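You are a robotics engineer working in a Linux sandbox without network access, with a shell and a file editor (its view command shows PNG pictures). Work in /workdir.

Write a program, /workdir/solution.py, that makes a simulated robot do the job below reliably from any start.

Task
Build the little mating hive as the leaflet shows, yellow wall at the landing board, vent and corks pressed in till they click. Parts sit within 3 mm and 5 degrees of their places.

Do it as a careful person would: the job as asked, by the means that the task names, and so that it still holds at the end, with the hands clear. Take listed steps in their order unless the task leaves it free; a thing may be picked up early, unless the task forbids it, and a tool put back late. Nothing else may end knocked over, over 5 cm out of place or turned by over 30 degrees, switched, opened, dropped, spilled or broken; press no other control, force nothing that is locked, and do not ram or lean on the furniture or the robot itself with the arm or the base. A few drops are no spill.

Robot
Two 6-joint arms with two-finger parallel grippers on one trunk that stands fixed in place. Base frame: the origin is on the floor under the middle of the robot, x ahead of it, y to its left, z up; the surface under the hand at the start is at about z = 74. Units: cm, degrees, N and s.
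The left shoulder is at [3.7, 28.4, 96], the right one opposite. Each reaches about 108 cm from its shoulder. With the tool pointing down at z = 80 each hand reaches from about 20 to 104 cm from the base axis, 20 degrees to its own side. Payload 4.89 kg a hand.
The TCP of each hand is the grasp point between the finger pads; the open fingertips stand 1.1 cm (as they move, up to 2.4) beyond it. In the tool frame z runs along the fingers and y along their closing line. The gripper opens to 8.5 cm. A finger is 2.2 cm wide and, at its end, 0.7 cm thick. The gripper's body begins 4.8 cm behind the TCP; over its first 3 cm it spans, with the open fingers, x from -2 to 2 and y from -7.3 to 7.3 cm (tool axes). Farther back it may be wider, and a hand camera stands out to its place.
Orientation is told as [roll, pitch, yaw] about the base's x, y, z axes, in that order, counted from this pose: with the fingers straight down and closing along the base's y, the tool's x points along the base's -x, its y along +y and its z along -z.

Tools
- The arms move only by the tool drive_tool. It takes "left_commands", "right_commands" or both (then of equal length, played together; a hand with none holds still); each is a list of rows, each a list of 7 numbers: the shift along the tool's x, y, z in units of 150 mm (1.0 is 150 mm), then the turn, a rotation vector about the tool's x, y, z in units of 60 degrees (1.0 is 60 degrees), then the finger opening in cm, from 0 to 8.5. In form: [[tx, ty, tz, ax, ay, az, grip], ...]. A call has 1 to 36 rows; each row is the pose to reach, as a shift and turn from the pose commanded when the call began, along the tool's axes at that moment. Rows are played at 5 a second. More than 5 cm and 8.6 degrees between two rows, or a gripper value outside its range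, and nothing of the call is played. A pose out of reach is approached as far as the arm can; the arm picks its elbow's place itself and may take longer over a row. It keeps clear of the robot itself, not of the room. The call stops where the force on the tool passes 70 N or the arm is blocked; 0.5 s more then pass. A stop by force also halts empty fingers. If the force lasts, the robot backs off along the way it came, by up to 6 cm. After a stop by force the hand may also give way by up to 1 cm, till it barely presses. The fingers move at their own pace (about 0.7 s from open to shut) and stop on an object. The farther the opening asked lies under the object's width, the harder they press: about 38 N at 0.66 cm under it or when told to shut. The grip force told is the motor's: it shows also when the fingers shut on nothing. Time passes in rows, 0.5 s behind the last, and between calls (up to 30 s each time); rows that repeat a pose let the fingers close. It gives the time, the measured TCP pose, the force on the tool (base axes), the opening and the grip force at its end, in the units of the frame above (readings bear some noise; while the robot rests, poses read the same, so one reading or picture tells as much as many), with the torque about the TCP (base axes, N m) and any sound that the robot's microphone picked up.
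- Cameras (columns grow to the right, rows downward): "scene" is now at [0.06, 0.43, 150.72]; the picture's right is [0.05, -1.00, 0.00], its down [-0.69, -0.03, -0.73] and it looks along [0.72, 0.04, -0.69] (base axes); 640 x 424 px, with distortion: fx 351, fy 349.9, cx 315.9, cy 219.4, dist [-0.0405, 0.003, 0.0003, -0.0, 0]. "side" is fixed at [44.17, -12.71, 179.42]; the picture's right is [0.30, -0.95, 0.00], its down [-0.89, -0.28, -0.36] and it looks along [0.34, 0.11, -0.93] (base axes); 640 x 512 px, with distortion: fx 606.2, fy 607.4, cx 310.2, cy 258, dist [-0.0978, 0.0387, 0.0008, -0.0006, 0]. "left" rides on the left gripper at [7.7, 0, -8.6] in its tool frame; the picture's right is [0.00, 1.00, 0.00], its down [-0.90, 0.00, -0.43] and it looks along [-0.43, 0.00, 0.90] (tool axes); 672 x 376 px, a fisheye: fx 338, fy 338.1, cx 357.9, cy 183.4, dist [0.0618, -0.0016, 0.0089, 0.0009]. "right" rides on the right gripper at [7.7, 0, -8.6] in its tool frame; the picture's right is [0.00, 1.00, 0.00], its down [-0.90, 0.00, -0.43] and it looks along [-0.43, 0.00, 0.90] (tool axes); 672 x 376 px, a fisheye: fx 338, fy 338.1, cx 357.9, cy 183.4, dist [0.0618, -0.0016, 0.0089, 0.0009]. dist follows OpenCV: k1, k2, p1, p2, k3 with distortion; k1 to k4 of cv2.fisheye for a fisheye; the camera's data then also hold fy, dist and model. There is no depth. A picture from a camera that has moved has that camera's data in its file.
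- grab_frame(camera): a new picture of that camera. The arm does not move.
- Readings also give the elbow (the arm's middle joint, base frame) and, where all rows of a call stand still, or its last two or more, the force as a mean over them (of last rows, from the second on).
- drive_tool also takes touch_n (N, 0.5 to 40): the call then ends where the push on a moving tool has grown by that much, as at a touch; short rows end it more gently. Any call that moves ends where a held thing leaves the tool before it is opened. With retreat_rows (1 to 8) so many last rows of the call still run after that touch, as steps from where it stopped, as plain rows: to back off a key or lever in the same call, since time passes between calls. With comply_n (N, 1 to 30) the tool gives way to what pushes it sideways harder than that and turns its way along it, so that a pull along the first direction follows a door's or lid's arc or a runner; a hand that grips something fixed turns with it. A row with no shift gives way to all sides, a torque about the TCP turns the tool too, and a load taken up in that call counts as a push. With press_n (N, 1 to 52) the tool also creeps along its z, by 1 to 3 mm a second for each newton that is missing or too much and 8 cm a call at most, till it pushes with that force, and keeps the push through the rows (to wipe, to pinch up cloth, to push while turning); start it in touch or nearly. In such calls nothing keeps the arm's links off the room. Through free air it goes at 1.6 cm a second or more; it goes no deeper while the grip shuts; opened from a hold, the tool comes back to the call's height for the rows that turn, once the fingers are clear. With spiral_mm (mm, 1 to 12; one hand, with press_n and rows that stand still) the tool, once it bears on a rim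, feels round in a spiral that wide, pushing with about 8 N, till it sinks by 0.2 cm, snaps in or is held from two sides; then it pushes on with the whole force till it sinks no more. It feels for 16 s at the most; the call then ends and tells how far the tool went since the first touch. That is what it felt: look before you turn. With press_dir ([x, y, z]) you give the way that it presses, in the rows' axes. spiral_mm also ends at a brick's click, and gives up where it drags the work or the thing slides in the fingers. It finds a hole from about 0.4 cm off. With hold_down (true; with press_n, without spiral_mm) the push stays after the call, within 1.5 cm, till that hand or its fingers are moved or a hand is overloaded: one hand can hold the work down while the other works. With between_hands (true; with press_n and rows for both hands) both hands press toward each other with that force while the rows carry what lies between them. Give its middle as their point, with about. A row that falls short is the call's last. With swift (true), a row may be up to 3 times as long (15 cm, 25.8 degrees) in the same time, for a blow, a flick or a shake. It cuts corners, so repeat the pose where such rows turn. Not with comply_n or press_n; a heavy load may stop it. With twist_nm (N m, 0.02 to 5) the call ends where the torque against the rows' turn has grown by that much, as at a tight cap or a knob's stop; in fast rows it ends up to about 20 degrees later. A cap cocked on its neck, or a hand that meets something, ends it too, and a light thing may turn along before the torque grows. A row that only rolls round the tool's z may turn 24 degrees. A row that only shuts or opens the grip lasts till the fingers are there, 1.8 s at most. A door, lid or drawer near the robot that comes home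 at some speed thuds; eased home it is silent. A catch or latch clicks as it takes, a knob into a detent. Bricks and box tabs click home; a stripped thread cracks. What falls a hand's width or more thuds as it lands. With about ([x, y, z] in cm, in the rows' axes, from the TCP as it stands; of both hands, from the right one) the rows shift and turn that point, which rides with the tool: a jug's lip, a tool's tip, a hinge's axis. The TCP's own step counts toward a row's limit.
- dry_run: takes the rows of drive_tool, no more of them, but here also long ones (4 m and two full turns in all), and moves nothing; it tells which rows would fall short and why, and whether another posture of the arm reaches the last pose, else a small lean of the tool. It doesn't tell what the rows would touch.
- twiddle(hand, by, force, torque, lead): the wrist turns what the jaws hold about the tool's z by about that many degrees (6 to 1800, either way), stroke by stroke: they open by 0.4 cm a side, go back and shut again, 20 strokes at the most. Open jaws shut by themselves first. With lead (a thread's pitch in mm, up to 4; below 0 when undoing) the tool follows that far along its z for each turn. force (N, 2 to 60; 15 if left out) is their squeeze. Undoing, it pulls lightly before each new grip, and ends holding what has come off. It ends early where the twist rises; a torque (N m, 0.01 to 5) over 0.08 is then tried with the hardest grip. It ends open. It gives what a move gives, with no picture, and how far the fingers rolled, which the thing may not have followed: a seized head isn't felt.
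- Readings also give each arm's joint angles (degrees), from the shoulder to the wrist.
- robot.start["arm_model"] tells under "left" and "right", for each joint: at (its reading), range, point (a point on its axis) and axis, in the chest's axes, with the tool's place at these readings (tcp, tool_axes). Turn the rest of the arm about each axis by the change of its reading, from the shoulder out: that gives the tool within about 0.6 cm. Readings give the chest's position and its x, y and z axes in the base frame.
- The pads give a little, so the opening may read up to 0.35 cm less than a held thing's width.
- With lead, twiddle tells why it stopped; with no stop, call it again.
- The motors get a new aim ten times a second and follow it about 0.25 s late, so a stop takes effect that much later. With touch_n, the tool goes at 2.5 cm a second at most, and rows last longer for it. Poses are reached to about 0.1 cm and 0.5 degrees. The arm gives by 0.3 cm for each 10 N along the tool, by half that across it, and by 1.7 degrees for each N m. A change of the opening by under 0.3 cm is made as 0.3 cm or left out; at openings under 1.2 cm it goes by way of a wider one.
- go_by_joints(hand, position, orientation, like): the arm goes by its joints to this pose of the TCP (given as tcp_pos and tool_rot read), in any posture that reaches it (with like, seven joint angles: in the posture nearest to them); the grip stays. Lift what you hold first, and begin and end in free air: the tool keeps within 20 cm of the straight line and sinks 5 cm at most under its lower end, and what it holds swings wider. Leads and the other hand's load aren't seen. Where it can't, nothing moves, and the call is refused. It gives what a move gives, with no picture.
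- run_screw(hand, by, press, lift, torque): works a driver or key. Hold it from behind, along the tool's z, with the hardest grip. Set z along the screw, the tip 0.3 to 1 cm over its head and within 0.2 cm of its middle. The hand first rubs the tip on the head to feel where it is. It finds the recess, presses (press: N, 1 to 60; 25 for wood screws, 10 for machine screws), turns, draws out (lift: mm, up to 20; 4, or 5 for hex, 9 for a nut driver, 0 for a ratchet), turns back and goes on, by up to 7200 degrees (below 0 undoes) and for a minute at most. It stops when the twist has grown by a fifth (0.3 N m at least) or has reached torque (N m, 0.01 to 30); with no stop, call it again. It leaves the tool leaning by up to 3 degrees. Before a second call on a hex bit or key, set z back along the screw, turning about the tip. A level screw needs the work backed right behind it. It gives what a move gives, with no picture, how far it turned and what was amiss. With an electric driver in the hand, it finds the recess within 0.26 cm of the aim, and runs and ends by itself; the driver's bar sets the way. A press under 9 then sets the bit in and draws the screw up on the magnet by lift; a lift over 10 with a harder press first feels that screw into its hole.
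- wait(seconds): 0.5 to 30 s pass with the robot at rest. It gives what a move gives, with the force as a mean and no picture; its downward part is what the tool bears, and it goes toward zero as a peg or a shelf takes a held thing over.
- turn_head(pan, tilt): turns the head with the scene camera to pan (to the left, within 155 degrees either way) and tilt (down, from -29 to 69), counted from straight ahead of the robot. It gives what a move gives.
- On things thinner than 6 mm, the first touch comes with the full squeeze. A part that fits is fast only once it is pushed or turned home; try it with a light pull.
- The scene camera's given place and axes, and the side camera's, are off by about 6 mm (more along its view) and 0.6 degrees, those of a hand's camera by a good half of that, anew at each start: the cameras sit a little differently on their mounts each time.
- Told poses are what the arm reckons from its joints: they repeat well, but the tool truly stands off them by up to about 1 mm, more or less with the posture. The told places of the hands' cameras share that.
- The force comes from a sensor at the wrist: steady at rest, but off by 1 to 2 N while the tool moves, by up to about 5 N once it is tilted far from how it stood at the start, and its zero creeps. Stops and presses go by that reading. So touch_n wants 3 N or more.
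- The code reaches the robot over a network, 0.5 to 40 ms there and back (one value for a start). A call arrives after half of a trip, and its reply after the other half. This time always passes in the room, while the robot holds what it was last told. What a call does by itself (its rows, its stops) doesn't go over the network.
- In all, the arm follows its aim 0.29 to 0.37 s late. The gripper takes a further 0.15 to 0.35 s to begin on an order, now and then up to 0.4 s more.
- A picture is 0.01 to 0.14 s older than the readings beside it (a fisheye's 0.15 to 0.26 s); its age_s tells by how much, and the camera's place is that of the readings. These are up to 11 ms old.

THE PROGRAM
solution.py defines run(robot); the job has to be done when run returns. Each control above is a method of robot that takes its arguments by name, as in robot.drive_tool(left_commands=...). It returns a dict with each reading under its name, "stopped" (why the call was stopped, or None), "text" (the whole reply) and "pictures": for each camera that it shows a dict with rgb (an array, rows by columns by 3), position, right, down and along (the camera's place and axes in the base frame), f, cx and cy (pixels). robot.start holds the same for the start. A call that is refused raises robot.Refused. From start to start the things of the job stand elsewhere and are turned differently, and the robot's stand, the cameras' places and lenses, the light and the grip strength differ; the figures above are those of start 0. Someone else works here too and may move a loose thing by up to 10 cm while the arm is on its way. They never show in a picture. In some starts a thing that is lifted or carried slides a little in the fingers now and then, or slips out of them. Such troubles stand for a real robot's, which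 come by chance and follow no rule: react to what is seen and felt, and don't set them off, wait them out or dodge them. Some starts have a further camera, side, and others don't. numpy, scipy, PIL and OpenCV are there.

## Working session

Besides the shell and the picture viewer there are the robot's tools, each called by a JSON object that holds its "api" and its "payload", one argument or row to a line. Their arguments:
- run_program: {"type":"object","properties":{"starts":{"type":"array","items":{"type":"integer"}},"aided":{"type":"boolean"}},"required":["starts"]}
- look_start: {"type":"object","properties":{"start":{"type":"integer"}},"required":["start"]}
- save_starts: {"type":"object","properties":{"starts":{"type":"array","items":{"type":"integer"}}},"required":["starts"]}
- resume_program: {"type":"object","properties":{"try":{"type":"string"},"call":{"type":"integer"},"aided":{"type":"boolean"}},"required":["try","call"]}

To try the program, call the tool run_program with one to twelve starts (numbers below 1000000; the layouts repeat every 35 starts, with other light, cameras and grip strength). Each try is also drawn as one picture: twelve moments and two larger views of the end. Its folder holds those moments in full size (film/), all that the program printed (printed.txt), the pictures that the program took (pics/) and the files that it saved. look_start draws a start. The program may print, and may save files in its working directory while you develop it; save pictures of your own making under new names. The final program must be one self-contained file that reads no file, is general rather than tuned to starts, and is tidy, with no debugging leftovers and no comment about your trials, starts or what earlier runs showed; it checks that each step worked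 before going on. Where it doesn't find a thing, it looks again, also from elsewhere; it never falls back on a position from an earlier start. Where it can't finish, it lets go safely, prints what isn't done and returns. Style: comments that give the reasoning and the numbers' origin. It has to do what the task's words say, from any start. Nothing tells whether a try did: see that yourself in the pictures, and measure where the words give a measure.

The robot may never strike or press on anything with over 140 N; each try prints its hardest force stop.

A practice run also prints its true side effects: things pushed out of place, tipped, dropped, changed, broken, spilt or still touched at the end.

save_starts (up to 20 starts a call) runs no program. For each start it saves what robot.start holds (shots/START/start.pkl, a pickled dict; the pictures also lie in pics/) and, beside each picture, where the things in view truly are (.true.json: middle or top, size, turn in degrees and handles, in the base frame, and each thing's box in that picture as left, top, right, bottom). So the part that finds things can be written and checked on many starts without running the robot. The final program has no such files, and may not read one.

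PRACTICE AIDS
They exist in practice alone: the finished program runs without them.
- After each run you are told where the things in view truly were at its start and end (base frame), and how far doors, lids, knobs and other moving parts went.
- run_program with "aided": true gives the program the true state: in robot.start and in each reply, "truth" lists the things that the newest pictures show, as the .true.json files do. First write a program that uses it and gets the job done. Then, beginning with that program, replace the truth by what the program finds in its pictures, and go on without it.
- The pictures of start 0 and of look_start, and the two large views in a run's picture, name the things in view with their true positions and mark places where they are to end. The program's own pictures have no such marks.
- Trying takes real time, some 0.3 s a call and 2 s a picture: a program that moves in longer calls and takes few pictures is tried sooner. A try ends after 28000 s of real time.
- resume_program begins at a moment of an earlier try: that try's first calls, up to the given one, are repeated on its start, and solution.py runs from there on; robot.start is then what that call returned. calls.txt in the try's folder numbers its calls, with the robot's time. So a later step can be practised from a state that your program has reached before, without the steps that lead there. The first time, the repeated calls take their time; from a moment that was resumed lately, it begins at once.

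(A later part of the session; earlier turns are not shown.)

```bash
cd /workdir && ls && wc -l src/*.py && ls runs | tail -20
```

```text
dev
pics
py
runs
shots
solution.py
src
start0
tmp
    16 src/00_head.py
   155 src/10_geometry.py
   168 src/20_parts.py
   197 src/30_arm.py
   163 src/40_vision.py
   172 src/50_finding.py
    98 src/55_space.py
   230 src/60_bench.py
   303 src/70_planning.py
   160 src/75_righting.py
   664 src/80_job.py
  2326 total
021_start111
021_start116
022_start122
022_start123
022_start124
022_start125
022_start126
022_start127
023_start128
023_start129
023_start130
023_start131
023_start132
023_start133
023_start134
023_start135
023_start136
023_start137
023_start138
023_start139
```

```bash
cd /workdir && cat src/80_job.py
```

```text
# ---------------------------------------------------------------- the job

# Where the hand cameras look from (x, y, tool yaw, tilt): first over the whole table from 42 cm up,
# then from the sides, which shows the gaps between the tall parts and how the cameras are turned.
OUTLOOKS = {'left': [(56, 22, 0, 0), (70, 22, 0, 12), (70, 52, 0, 12), (56, 52, 0, 0)],
            'right': [(56, -8, 0, 0), (70, -8, 0, 12), (70, -38, 0, 12), (56, -38, 0, 0)]}
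SIDE_LOOKS = {'left': [(80, 45, -70, 5), (78, 22, -50, 10), (78, 30, 50, 10)],
              'right': [(80, -42, 70, 5), (78, -20, 50, 10), (78, -30, -50, 10)]}
TILES = np.array(list(itertools.product((70, 95), range(-50, 71, 30))))     # the search goes over the table piece by piece
GUIDES = {'gate': ['yellow wall'], 'excluder': ['yellow wall', 'white wall'], 'frame': ['yellow wall', 'white wall']}
SAG = 3.0                                   # how far a part may slide down the pads before it is out of them
SMALL = 'vent', 'cork', 'gate', 'feeder'    # these could bounce or roll off the table, so they are carried low and slowly
SNAP_FITS = 'vent', 'cork'
DRAG_FORCE = 8                              # several times any flat part's weight, so that the pads' friction wins
SNAP_FORCE = 50                             # push fits take up to 45 N
# The steps by which an end that bears is slid across its slot: as wide as the slots' play, to 3 mm either way.
PROBES = 0.1 * np.diff([0, 1, -1, -2, 0, 2, 3, 1, -1, -3, -1, 1, 0])


class Builder:
    def __init__(self, robot):
        self.robot = robot
        self.arms = {side: Arm(robot, side) for side in SIDES}
        self.bench = Bench()
        self.hive, self.built = None, 0
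        self.astray = []                    # parts that are not where they were thought to be
        self.passed = set()                 # parts that cannot be found or stood up for now

    # ------------------------------------------------------------ moving about

    def held(self, arm):
        return next((part for part in self.bench.parts if part.arm is arm), None)

    def other(self, arm):
        return self.arms['left' if arm.side == 'right' else 'right']

    def obstacles(self, arm):
        """All that an arm has to keep clear of, with the other hand and its load."""
        other = self.other(arm)
        return joined([self.bench.obstacles(), arm_solids(other.side, other.aim, other.gap),
                       *(moved(other.aim, part.solids()) for part in self.bench.parts if part.arm is other)])

    def way(self, arm, goal, gap):
        load = self.held(arm)
        return route(arm.side, arm.aim, goal, gap, load.solids() if load else joined([]), self.obstacles(arm), SAG if load else 0)

    def travel(self, arm, goal, opening=None):
        gap = max(arm.gap, opening or 0)
        for _ in range(4):                  # the fingers open only where they have room
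            if gap > arm.gap + 0.3 and clearance(arm_solids(arm.side, arm.aim, gap), self.bench.obstacles()) < 0.5:
                arm.rise(2.5)
        for _ in range(4):
            if (rows := self.way(arm, goal, gap)) is not None:
                return arm.sweep(rows or [goal], opening)
            # A tilted hand may first have to get out from under something.
            back = arm.aim @ frame(z=-3)
            if arm.holding or spare_reach(arm.side, back) < 0 or clearance(arm_solids(arm.side, back, arm.gap), self.obstacles(arm)) < 0.3:
                break
            arm.sweep([back])
        raise Trouble('no free way for the %s arm' % arm.side)

    def bring_over(self, arm, goal):
        """Carries the held part to over a pose: where the reach allows, so high that a part which slid is still clear."""
        part = self.held(arm)
        if part.name in SMALL and (rows := skim(arm.side, arm.aim, goal, arm.gap, part.solids(), self.obstacles(arm))):
            arm.sweep(rows)
        self.travel(arm, next((pose for height in (SAG - 0.5, SAG / 2)
                               if spare_reach(arm.side, pose := raised(goal, height)) > 0.5), goal))

    def park(self, arm):
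        if norm(between(arm.aim, PARKED[arm.side])) > 1:
            self.travel(arm, PARKED[arm.side])

    def use(self, side):
        """Gives the table to one arm."""
        self.park(self.other(self.arms[side]))
        return self.arms[side]

    # ------------------------------------------------------------ looking

    def look(self, arm):
        return View(arm, self.robot.grab_frame(camera=arm.side)['pictures'][arm.side], self.arms.values())

    def watch(self, arm):
        """Brings the other hand's camera beside the held part, as the holding hand sees a wall only edge on.

        Gives the arms that can now take a picture of the part, the holding one first.
        """
        part, other, sign = self.held(arm), self.other(arm), 1 if arm.side == 'left' else -1
        pose, middle = arm.aim @ part.pose, carry(arm.aim, part.middle())
        outward = unit(middle[:2] - SHOULDER[:2] * [1, sign])
        swept = joined([arm_solids(arm.side, raised(arm.aim, height), arm.gap) for height in (5, 0, -7, -14)])
        spots = []
        for yaw, distance in itertools.product(range(-120, 121, 15), (30, 36, 42)):
            eye = carry(frame(*middle, yaw), distance * np.array([-0.88, 0, 0.47]))
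            spot = tool(*eye, yaw, 30) @ frame(*-EYE)
            # The spot has to lie well to one side of the holding arm, and out of that hand's way up and down.
            if (sign * (eye - middle)[:2] @ [outward[1], -outward[0]] > 18 and spare_reach(other.side, spot) > 1
                    and clearance(arm_solids(other.side, spot, 8.5), swept, 5) > 4):
                face_on = min(0.65, abs(pose[:3, 1] @ unit(eye - middle)))
                spots.append((distance / 100 + abs(yaw - 40 * sign) / 300 - face_on, spot))
        for _, spot in sorted(spots, key=lambda option: option[0])[:5]:
            if self.way(other, spot, 8.5) is not None:
                self.travel(other, spot, 8.5)
                return [arm, other]
        return [arm]

    def look_from(self, outlooks):
        views = []
        for side, spots in outlooks.items():
            for x, y, yaw, tilt in spots:
                arm, pose = self.use(side), tool(x, y, TABLE + 42, yaw, tilt) @ frame(*-EYE)
                if spare_reach(side, pose) > 0 and self.way(arm, pose, 8.5) is not None:
                    self.travel(arm, pose, 8.5)
                    views.append(self.look(arm))
        return views

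    def look_round(self, point):
        """Views of one place from several sides, by the arm that stands nearer to it."""
        side = 'left' if point[1] > 0 else 'right'
        # With a tilt of 5 degrees the camera looks at what lies 24 cm ahead of it.
        spots = [(*carry(frame(*point, yaw=yaw), [-ahead, 0, 0])[:2], yaw, 5)
                 for yaw, ahead in ((0, 30), (-45, 20), (45, 20), (0, 10))]
        return self.look_from({side: spots})

    def look_close(self, point):
        """Views of one place from near by and from up to four sides, as far apart as the reach allows."""
        views, yaws = [], []
        for side in sorted(SIDES, key=lambda side: norm(point - SHOULDER * [1, 1 if side == 'left' else -1, 1])):
            for yaw, distance in itertools.product((0, 90, -90, 170, 45, -45, 135, -135), (24, 32)):
                # The camera looks down at 55 degrees, with the point 10 degrees off its axis, clear of the fingers.
                spot = tool(*carry(frame(*point, yaw), distance * np.array([-0.57, 0, 0.82])), yaw, 20) @ frame(*-EYE)
                if (len(views) < 4 and all(abs(wrap(yaw - other)) > 40 for other in yaws) and spare_reach(side, spot) > 0.5
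                        and clearance(arm_solids(side, spot, 8.5), self.bench.obstacles()) > 2 and spot[2, 3] > point[2] + 9
                        and self.way(self.use(side), spot, 8.5) is not None):
                    self.travel(self.arms[side], spot, 8.5)
                    views.append(self.look(self.arms[side]))
                    yaws.append(yaw)
            if len(views) > 2:
                break
        return views

    def survey(self):
        self.bench = Bench()
        views, fingers = self.look_from(OUTLOOKS), []
        for arm in self.arms.values():
            own = [view for view in views if view.arm is arm]
            if not own:
                raise Trouble('the %s arm cannot look over the table' % arm.side)
            arm.cast = find_cast(own)
            fingers.append(find_mount(arm, own))
        self.bench.take_stock(views, fingers)
        views += self.look_from(SIDE_LOOKS)
        self.bench.adjust(views, fingers)
        if self.bench.missing():
            self.bench.take_stock(views, fingers)
        if self.bench.missing():
            raise Trouble('not found: ' + ', '.join(self.bench.missing()))
        self.hive = self.bench.named('floor')[0]
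        TRACE('surveyed', self)

    def sight(self, views, part, spread=None):
        """Corrects a standing part's pose by pictures.  False if it doesn't show there; then the pose stays.

        A wide search finds some edges anywhere, so it has to find more of them than a fit on the spot.
        """
        before = part.pose
        self.bench.follow(views, part, spread)
        TRACE('sight', self, views, part, before)
        seen = part.support > (0.3 if norm(part.middle() - carry(before, part.shape.middle)) < 0.3 else 0.42)
        part.pose = part.pose if seen else before
        return seen

    def confirm(self, views, part, spread=None):
        if not self.sight(views, part, spread):
            self.astray.append(part)
            raise Trouble('the %s is not where it should be' % part.name)

    def look_at_hive(self, arms, covered):
        """Measures the hive with the first arm's camera, unless the roof covers it, and makes the second picture agree."""
        views = [self.look(arm) for arm in arms]
        if views[covered:]:
            self.confirm([views[covered]], self.hive)
            fit(views[1:], {self.hive: EXACT}, self.bench.scenery, views[1:])
            TRACE('agree', self, [view.mount for view in views[1:]], self.hive.support)
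        return views

    def guesses(self, part, views, middle, reach, *more):
        """Where a lost part may be within reach of a point, or at its old place or its seat."""
        places = [part.home] + [self.hive.pose @ seat for name, seat in STEPS[self.built:][:1] if name == part.name]
        area = np.maximum(middle - reach, AREA[0]), np.minimum(middle + reach, AREA[1])
        return self.bench.guesses(part, views, area, [*places, *more])

    def inspect(self, part, guess, views):
        """A guess as it shows from near by.  Only a large part that stands upright is sure from afar."""
        if guess.support > SURE and not guess.fallen() and not part.shape.round:
            return guess
        self.bench.parts.append(guess)
        try:
            close = self.look_close(guess.middle())
        finally:
            self.bench.parts.remove(guess)
        TRACE('close', self, close, part, guess, views)
        self.bench.align(close, guess)
        return self.guesses(part, close if len(close) > 2 else close + views, guess.middle()[:2], part.shape.radius + 3, guess.pose)[0]

    def search(self, part):
        """Looks for a part that was moved or has fallen: round its last place, then all over the table.  True if found."""
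        point, views, found, known = part.middle()[:2], [], [], part in self.bench.parts
        if known:
            self.bench.parts.remove(part)
        near = [other for other in self.bench.parts if norm(other.middle()[:2] - point) < 20]
        # A part that no hand has moved is rather hidden by a fallen one than gone.
        for wide in (False,) if known and any(other.fallen() for other in near) else (False, True):
            views += self.look_from(OUTLOOKS) if wide else self.look_round(point)
            TRACE('views', self, views, part, _TRUTH[0])
            for other in self.bench.parts if wide else near:
                self.sight(views, other)
            guesses = [guess for middle in (TILES if wide else [point]) for guess in self.guesses(part, views, middle, 22)]
            fresh = distinct(found + ranked(guesses), 3.0)
            for guess in [guess for guess in fresh if guess not in found and guess.support > 0.3][:4 if wide else 2]:
                TRACE('guess', self, guess)
                if all(other.support < SURE for other in found):
                    found.append(self.inspect(part, guess, views))
                    TRACE('guess', self, found[-1])
            best = max((guess for guess in found if guess.support > 0.4), key=Part.merit, default=None)
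            if best and best.support > SURE:
                break
        if best or known:
            self.bench.parts.append(part)
        if best:
            part.pose, part.support = best.pose, best.support
            self.astray.remove(part)
            self.check_on([other for other in self.bench.parts if other is not part
                           and (other in near or norm(other.middle() - part.middle()) < 15)], views)
        return bool(best)

    def check_on(self, parts, views):
        """Notes those parts as astray that should show well in some views and don't."""
        for part in parts:
            if not self.sight(views, part) and part.hits > 60 * part.support and part not in self.astray:
                self.astray.append(part)

    def recheck(self):
        """After a trouble of unknown cause: looks whether everything still stands where it stood."""
        views = self.look_from(OUTLOOKS)
        self.check_on(self.bench.parts, views)
        if not self.astray:
            self.bench.map_table(self.bench.chart(views))

    # ------------------------------------------------------------ taking a part

    def plan(self, part, target, hover, but=()):
        return best_plan(part, target, hover, self.bench.obstacles([part, *but]))

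    def take(self, part, plan):
        """Takes a part as planned and lifts it clear."""
        arm, grip = self.use(plan.side), plan.grip
        TRACE('plan', self, part, plan)
        self.travel(arm, grip.backed(part.pose @ grip.pose, 5), grip.opening)
        for _ in range(2):
            self.confirm([self.look(arm)], part)
            pose = part.pose @ grip.pose
            arm.line_up(grip.backed(pose, 5))
            if arm.move(pose, step=0.5, touch_n=4) or norm(between(arm.pose, pose)[:3]) < 0.25:
                if arm.grasp(grip.width):
                    part.home = part.home if part.fallen() else part.pose
                    part.arm, part.grip, part.pose = arm, grip, inverse(grip.pose)
                    arm.rise(3 if isinstance(grip, Pinch) else lift_for(part))
                    return arm
                arm.release(grip.opening)
            arm.sweep(line(arm.side, arm.aim, grip.backed(pose, 5), 2.0))
        self.astray.append(part)
< truncated lines 276-365 >
...)
        down = (goal[:3, :3].T @ [0, 0, -1]).tolist()
        # The plug is 0.6 cm long, and the catch takes 0.2 cm before its end.
        if self.lower(arm, goal) > 0.4:
            arm.play([arm.aim] * 3, press_n=12, press_dir=down, spiral_mm=5)
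        TRACE('lowered', self, arm.pose[2, 3] - goal[2, 3])
        if arm.pose[2, 3] - goal[2, 3] > 0.45 and 'snap' not in arm.heard:
            return False
        arm.play([arm.aim] * 12, press_n=SNAP_FORCE, press_dir=down)
        TRACE('pressed', self, arm.pose[2, 3] - goal[2, 3], arm.force, arm.heard)
        return True

    def press_on(self, part):
        """Presses on top of a part with the shut fingers.  True if it clicks."""
        _, side, grip = min(takings(part, self.bench.obstacles([part])), key=lambda option: option[0], default=(0, None, None))
        if not side:
            raise Trouble('cannot reach the %s to press it' % part.name)
        # A tilted hand presses with the lower edge of its fingertips.
        arm, pose = self.use(side), part.pose @ grip.pose
        pose[:3, 3] = carry(part.pose, [0, 0, part.shape.high[2]])
        pose = pose @ frame(x=np.sign(pose[2, 0].round(1)) * 1.0, z=-fingertip(0))
        self.travel(arm, raised(pose, 3), 0)
        arm.heard.clear()
        self.lower(arm, pose)
        arm.play([arm.aim] * 15, press_n=SNAP_FORCE + 2, press_dir=(pose[:3, :3].T @ [0, 0, -1]).tolist())
        arm.rise(5)
        return 'snap' in arm.heard

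    def let_go(self, arm, place):
        part = self.held(arm)
        arm.release(part.grip.release)
        part.arm, part.pose = None, slid(place, arm.pose @ part.pose)
        arm.sweep(line(arm.side, arm.aim, part.grip.backed(arm.aim, 5), 2.0))

    def put(self, arm, place):
        """Sets the held part on the table, or into its rack."""
        part = self.held(arm)
        entry = RACKS[part.name][-1][1][2] if part.name in RACKS and np.allclose(place[2], rest_pose(part.name)[2], atol=0.05) else 0
        hover = max(3, entry + 1.6)
        for _ in range(3):
            self.bring_over(self.use(arm.side), raised(place, hover) @ inverse(part.pose))
            self.check_hold([self.look(each) for each in self.watch(arm)], part)
            goal = place @ inverse(part.pose)
            arm.line_up(raised(goal, hover))
            if self.feel_in(arm, place, [entry]) if entry else self.lower(arm, goal) < 0.8:
                break
            arm.rise(goal[2, 3] + hover - arm.aim[2, 3])
        else:
            raise Trouble('cannot set the %s down' % part.name)
        self.let_go(arm, place)
        if part.fallen():
            self.astray.append(part)
        else:
            self.confirm([self.look(arm)], part)

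    def set_down(self, arm):
        """Sets the held part on a free place of the table, as upright as the hold allows."""
        part = self.held(arm)
        part.grip = copy.copy(part.grip)
        part.grip.pose = inverse(part.pose)
        self.use(arm.side)
        for place in itertools.islice(stands(self.bench, part, spare_places(self.bench, part), arm.side, part.grip), 0, 60, 4):
            if self.way(arm, raised(place, 3) @ part.grip.pose, arm.gap):
                TRACE('stand', self, place[:3, 3], place[:3, 2])
                return self.put(arm, place)
        raise Trouble('no room to set the %s down' % part.name)

    def pinch(self, part, plan):
        """Takes a part that no usual grip fits, and sets it down in the open."""
        part.pose = part.pose @ plan.turn
        self.set_down(self.take(part, plan))

    def shift(self, part, places):
        """Moves a part to the first of some free places on the table to which it can be brought."""
        for place in places:
            plan = self.plan(part, place, 3.0)
            if plan:
                return self.put(self.take(part, plan), place @ plan.turn)
        raise Trouble('no room to move the %s to' % part.name)

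    def clear_way(self, part, target, hover):
        """Sets aside the small things that keep the hand from bringing a part to a target."""
        loose = [other for other in self.bench.named(*MOVABLE) if other is not part]
        plan = None if self.plan(part, target, hover) else self.plan(part, target, hover, loose)
        if plan:
            needed = joined([solids(target, part.shape.boxes)] + [arm_solids(plan.side, pose @ plan.grip.pose, plan.grip.opening)
                                                                  for pose in (part.pose, target @ plan.turn)])
            for other in loose:
                if clearance(other.solids(), needed) < 1.5:
                    self.shift(other, spare_places(self.bench, other, needed[needed[:, 2] < TABLE + 20])[:60:4])

    # ------------------------------------------------------------ building

    def site_floor(self):
        """Step 1: sets the floor down where every part can be brought to it."""
        for site, in_way in building_sites(self.bench, STEPS[self.built:]):
            TRACE('site', self, site, in_way)
            stays = np.allclose(site, self.hive.pose)
            if stays or self.plan(self.hive, site, 3.0, self.bench.named(*MOVABLE)):
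                plate = solids(site, self.hive.shape.boxes)
                for part in in_way:
                    self.shift(part, spare_places(self.bench, part, plate)[:60:4])
                if not stays:
                    self.clear_way(self.hive, site, 3.0)
                    self.shift(self.hive, [site])
                return
        raise Trouble('no place for the hive within reach')

    def seat_pose(self, views, name, seat):
        """Where the seat is now.  Notches and rails go with their walls, which have 1 mm of play lengthwise."""
        slides = []
        for guide in GUIDES.get(name, []):
            nominal = self.hive.pose @ dict(STEPS)[guide]
            wall = Part(guide, nominal)
            fit(views, {wall: doubt(0.1, 0.03, 0.02, 0.1, 0.05, 0.1)}, self.bench.scenery, reaches=(3, 2, 1.5))
            slides.append(between(nominal, wall.pose)[:2])
        if not slides:
            return self.hive.pose @ seat
        skew = np.degrees((slides[0][0] - slides[-1][0]) / 11.4)
        return self.hive.pose @ shifted(seat, [*np.mean(slides, 0), 0]) @ frame(yaw=skew)

    def off_seat(self, part, seat):
        """How far a part is from a seat, as a share of the allowed 5 degrees and 3 mm (with 0.5 mm for the measure's error)."""
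        errors = [between(self.hive.pose @ seat @ turn, part.pose) for turn in turns(part.name)]
        return min(max(norm(error[:3]) / 0.35, norm(error[3:5 if part.shape.round else 6]) / 5) for error in errors)

    def bring(self, part, seat):
        """Takes a part for its seat.  If no arm reaches both, the part or else the hive is moved first."""
        target, hover = target_for(part.name, seat, self.hive), hover_for(part.name, seat)

        def onward(place):
            return any(plans(Part(part.name, place), target, hover, self.bench.obstacles([part])))

        self.clear_way(part, target, hover)
        plan = self.plan(part, target, hover)
        if not plan:
            if not takings(part, self.bench.obstacles([part])) and (way_out := righting(self.bench, part)):
                self.pinch(part, way_out)
            elif part.pose[2, 3] < TABLE + 0.2 and part.name not in BROAD:
                self.shift(part, filter(onward, spare_places(self.bench, part)[:200:4]))
            else:
                self.site_floor()
            target = target_for(part.name, seat, self.hive)
            self.clear_way(part, target, hover)
            plan = self.plan(part, target, hover)
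        if not plan:
            raise Trouble('no grip reaches both the %s and its place' % part.name)
        return self.take(part, plan), plan, raised(target @ plan.turn, hover)

    def insert(self, part, seat):
        arm, plan, over = self.bring(part, seat)
        hover = hover_for(part.name, seat)
        for _ in range(3):
            self.bring_over(arm, over @ inverse(part.pose))
            lookers = self.watch(arm)
            views = self.look_at_hive(lookers, part.name == 'roof')
            self.check_hold(views, part)
            place = self.seat_pose(views, part.name, seat) @ plan.turn
            # Pads that stand over the gate's face would hold it off the wall, so it leans out and its foot finds the wall.
            lean = inverse(plan.turn) @ frame(y=0.05, roll=3) @ plan.turn if part.name == 'gate' else np.eye(4)
            goal = place @ lean @ inverse(part.pose)
            arm.line_up(raised(goal, hover))
            if (self.press_in(arm, goal) if part.name in SNAP_FITS else
                    self.feel_in(arm, place, [entry - seat[2, 3] for entry in ENTRIES[part.name]], plan.drop, lean)):
                break
            arm.rise(goal[2, 3] + hover - arm.aim[2, 3])
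        else:
            raise Trouble('the %s does not go in' % part.name)
        part.clicked = 'snap' in arm.heard
        self.let_go(arm, place)
        views = self.look_at_hive(lookers, part.name == 'roof')
        if part.name in SNAP_FITS and part.clicked:
            part.pose = self.hive.pose @ seat
        else:
            part.pose = self.hive.pose @ seat @ plan.turn
            self.confirm(views, part, doubt(0.4, 0.15, 0.03, 0.3, 0.3, 1))

    def build_in(self):
        """Does the leaflet's next step."""
        name, seat = STEPS[self.built]
        part = self.bench.nearest(name, self.hive.pose @ seat, self.astray)
        if not part:
            raise Trouble('the %s is lost, or lies where no hand gets hold of it' % name)
        if self.off_seat(part, seat) > 1:
            self.insert(part, seat)
        TRACE('off seat', self, self.off_seat(part, seat))
        if self.off_seat(part, seat) > 1:
            raise Trouble('the %s sits off its place' % name)
        if name in SNAP_FITS and not part.clicked and not self.press_on(part):
            raise Trouble('the %s does not click' % name)
        self.bench.parts.remove(part)
        self.hive.shape = self.hive.shape.plus(part.shape, seat)
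        self.built += 1

    # ------------------------------------------------------------ after a trouble

    def empty_hands(self):
        """Puts down what a hand still holds: where it came from if it lies in the fingers as it did there, else on the table."""
        for arm in self.arms.values():
            part = self.held(arm)
            if part and arm.holding:
                home = part.home @ inverse(part.pose)
                if (not isinstance(part.grip, Pinch) and spare_reach(arm.side, raised(home, 5)) > 0
                        and hand_room(arm.side, home, part.grip.release, self.bench.obstacles(), 6) > 0.06):
                    part.grip = Grip(inverse(part.pose), part.grip.width, part.grip.opening, part.grip.release, 0)
                    try:
                        self.put(arm, part.home)
                    except Trouble as trouble:
                        print(trouble)
            if part and part.arm and arm.holding:
                self.set_down(arm)
            elif part and part.arm:
                part.arm, part.pose = None, arm.pose @ part.pose
                self.bench.parts.remove(part)
                self.astray.append(part)

    def drag(self, part, side, opening, poses):
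        """Slides a flat part along under the fingertips."""
        arm = self.use(side)
        TRACE('drag', self, side, poses[0][:3, 3], poses[-1][:3, 3])
        self.travel(arm, raised(poses[0], 4), opening)
        self.lower(arm, poses[0])
        part.pose = shifted(part.pose, poses[-1][:3, 3] - poses[0][:3, 3])
        self.astray.append(part)
        for first in range(0, len(poses), 25):
            rows = [raised(pose, arm.aim[2, 3] - pose[2, 3]) for pose in poses[first:first + 25]]
            arm.play([arm.aim] * 4 + rows + rows[-1:] * 2, press_n=DRAG_FORCE)
        arm.rise(5)

    def right(self, part):
        """One move toward getting a fallen part back on its foot, out of a tight place first.  False if there is none."""
        plan = righting(self.bench, part)
        in_open = clearance(part.solids(), self.bench.standing([part])) > 0.5
        way = not plan and in_open and dragging(self.bench, part)
        plan = plan or not way and righting(self.bench, part, anyhow=True)
        if plan:
            self.pinch(part, plan)
        elif way := way or dragging(self.bench, part):
            self.drag(part, *way)
        return bool(plan or way)

    def recover(self):
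        """Frees the hands, finds out how things stand and stands up what has fallen.

        A part that is hidden or hemmed in is passed over, and tried again whenever another one has been moved.
        """
        self.empty_hands()
        if self.passed.issuperset(self.astray):
            self.recheck()
        self.passed = set()
        for _ in range(14):
            astray = [part for part in self.astray if part not in self.passed]
            fallen = [part for part in self.bench.parts if part.fallen() and part not in self.passed]
            if not astray and not fallen:
                break
            part = astray[0] if astray else max(fallen, key=lambda part: part.middle()[2])
            if not (self.search(part) if astray else self.right(part)):
                self.passed.add(part)
            elif not astray:
                self.passed.clear()
        if astray or fallen or self.hive in self.passed:
            raise Trouble('things are still out of order')

    def persist(self, step):
        """Does a step, and after a trouble tries again."""
        for attempt in range(10):
            try:
                if attempt and self.hive:
                    self.recover()
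                return step()
            except FAULTS as trouble:
                print(trouble)
                TRACE('TROUBLE', self, trouble)
        raise Trouble('gave up')

    def clear_off(self, arm):
        """Leaves a hand empty and out of the way.  What it still holds is lowered till it touches, and let go there."""
        if (part := self.held(arm)) and arm.holding:
            self.lower(arm, part.shape.on_table(arm.aim @ part.pose) @ inverse(part.pose))
            self.let_go(arm, arm.pose @ part.pose)
        self.park(arm)

    def build(self):
        if not self.hive:
            self.persist(self.survey)
            self.persist(self.site_floor)
        while self.built < len(STEPS):
            TRACE('step', self, self.built, STEPS[self.built][0])
            self.persist(self.build_in)


def run(robot):
    builder = Builder(robot)
    for task in (builder.build, builder.empty_hands, *(functools.partial(builder.clear_off, arm) for arm in builder.arms.values())):
        try:
            task()
        except FAULTS as trouble:
            print(trouble)
    if builder.built < len(STEPS):
        print('Not built in:', ', '.join(name for name, _ in STEPS[builder.built:]))
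```

```bash
cd /workdir && sed -n 274,368p src/80_job.py
```

```text
            arm.sweep(line(arm.side, arm.aim, grip.backed(pose, 5), 2.0))
        self.astray.append(part)
        raise Trouble('could not take the ' + part.name)

    def check_hold(self, views, part):
        """Measures how the part lies between the pads.  It slides and turns mostly in their plane.

        A wide search finds some edges anywhere, so it is believed only if it explains the pictures clearly better.
        """
        pads_plane, before = inverse(part.pose), part.pose

        def scenery(view, _):
            return self.bench.scenery(view, part)

        fit(views, {part: doubt(0.15, 0.03, 0.1, 0.15, 0.6, 0.15, about=pads_plane)}, scenery)
        TRACE('sight', self, views, part, before)
        for sunk, sizes, tries in ((0, (0.6, 0.03, 1.0, 0.15, 6, 0.15), 4000), (1.5, (1.2, 0.1, 1.8, 3, 22, 2), 30000)):
            guess = Part(part.name, before @ frame(z=-sunk), part.shape, part.arm)
            locate(views, guess, doubt(*sizes, about=pads_plane), scenery, tries)
            TRACE('slid', self, guess.support, between(before, guess.pose), _truth(part.name, guess.seen_from(views[0])))
            if guess.support > max(1.12 * part.support, 0.3):
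                part.pose, part.support = guess.pose, guess.support
            if part.support > 0.55:
                break
        if norm(between(inverse(part.grip.pose), part.pose)[3:]) > 7:
            raise Trouble('the %s has turned in the fingers' % part.name)

    # ------------------------------------------------------------ setting a part down

    def lower(self, arm, goal):
        """Goes straight down to the goal, slowly at the end.  Gives the height over it at which the hand was stopped."""
        rows, height = [], arm.aim[2, 3] - goal[2, 3]
        while height > -0.6:
            height -= 0.12 if height < 1.2 else 0.4
            rows.append(raised(goal, height))
        arm.play(rows, touch_n=3)
        arm.aim = raised(goal, arm.aim[2, 3] - goal[2, 3])
        return arm.pose[2, 3] - goal[2, 3]

    def feel_in(self, arm, seat, entries, drop=0, lean=np.eye(4)):
        """Lowers the held part into its seat, or to the drop's height over it.  True if it got there.

        The slots have no lead-in and half a millimetre of play, and a long part turns between the pads
        under 3 N at its end.  So at the entries it goes down in small steps and reads the force at rest.
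        Where it bears, the torque tells on which end; that end is slid to and fro across its slot
        and drawn off the slot's far side, until the push is gone.
        """
        part = self.held(arm)
        half, inward = part.shape.high[0], -1 if part.name == 'roof' else 1
        levels, end = [*entries, 0], drop or -0.6
        height = (arm.aim @ part.pose)[2, 3] - seat[2, 3]
        along, across, tries, wary = 0.0, np.zeros(2), np.zeros(2, int), 0

        def pose(over):
            return seat @ frame(along, across.mean(), over, np.degrees((across[1] - across[0]) / (2 * half))) @ lean @ inverse(part.pose)

        def load():
            arm.move(pose(height), rest=5)
            return np.r_[arm.force @ seat[:3, :3], 100 * arm.torque @ seat[:3, :3]]

        free = load()
        while height > end:
            clear_to = max([entry + 0.4 for entry in levels if entry - 0.5 < height] + [end])
            if height - clear_to > 0.2 and wary <= 0:
                # Once both ends are well in their slots, only friction can hold the part back.
                depth = min([entry - height for entry in levels if entry > height], default=-1)
                clear_to = max(clear_to, height - 2.2) if 0 < depth < 2.5 else clear_to
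                if arm.move(pose(clear_to), step=0.4, touch_n=3 if depth < 2.5 else 10):
                    height = clear_to
                else:
                    height, wary = (arm.pose @ part.pose)[2, 3] - seat[2, 3], 4
                    TRACE('touched', self, height)
                continue
            height, wary = height - 0.15, wary - 1
            while (felt := load() - free)[2] > max(1.6, 14 / half):
                spot = (((arm.pose @ part.pose)[2, 3] - arm.pose[2, 3]) * felt[0] - felt[4]) / felt[2] / half
                TRACE('bears', self, height, felt, spot, along, across)
                if height < max(0.5, drop + 0.15):
                    return True
                ends = np.array([spot < 0.3, spot > -0.3])
                if tries[ends].max() == len(PROBES):
                    return False
                across[ends] += PROBES[tries[ends].max()]
                tries[ends] = tries[ends].max() + 1
                if height > levels[0] - 2.5:
                    along = np.clip(along + inward * 0.05 * (int(ends[0]) - int(ends[1])), -0.45, 0.45)
                wary = 4
        return drop > 0

    def press_in(self, arm, goal):
        """Lowers a round part into its hole and presses it home.  True if it got into the hole."""
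        arm.heard.clear()
        down = (goal[:3, :3].T @ [0, 0, -1]).tolist()
        # The plug is 0.6 cm long, and the catch takes 0.2 cm before its end.
        if self.lower(arm, goal) > 0.4:
```

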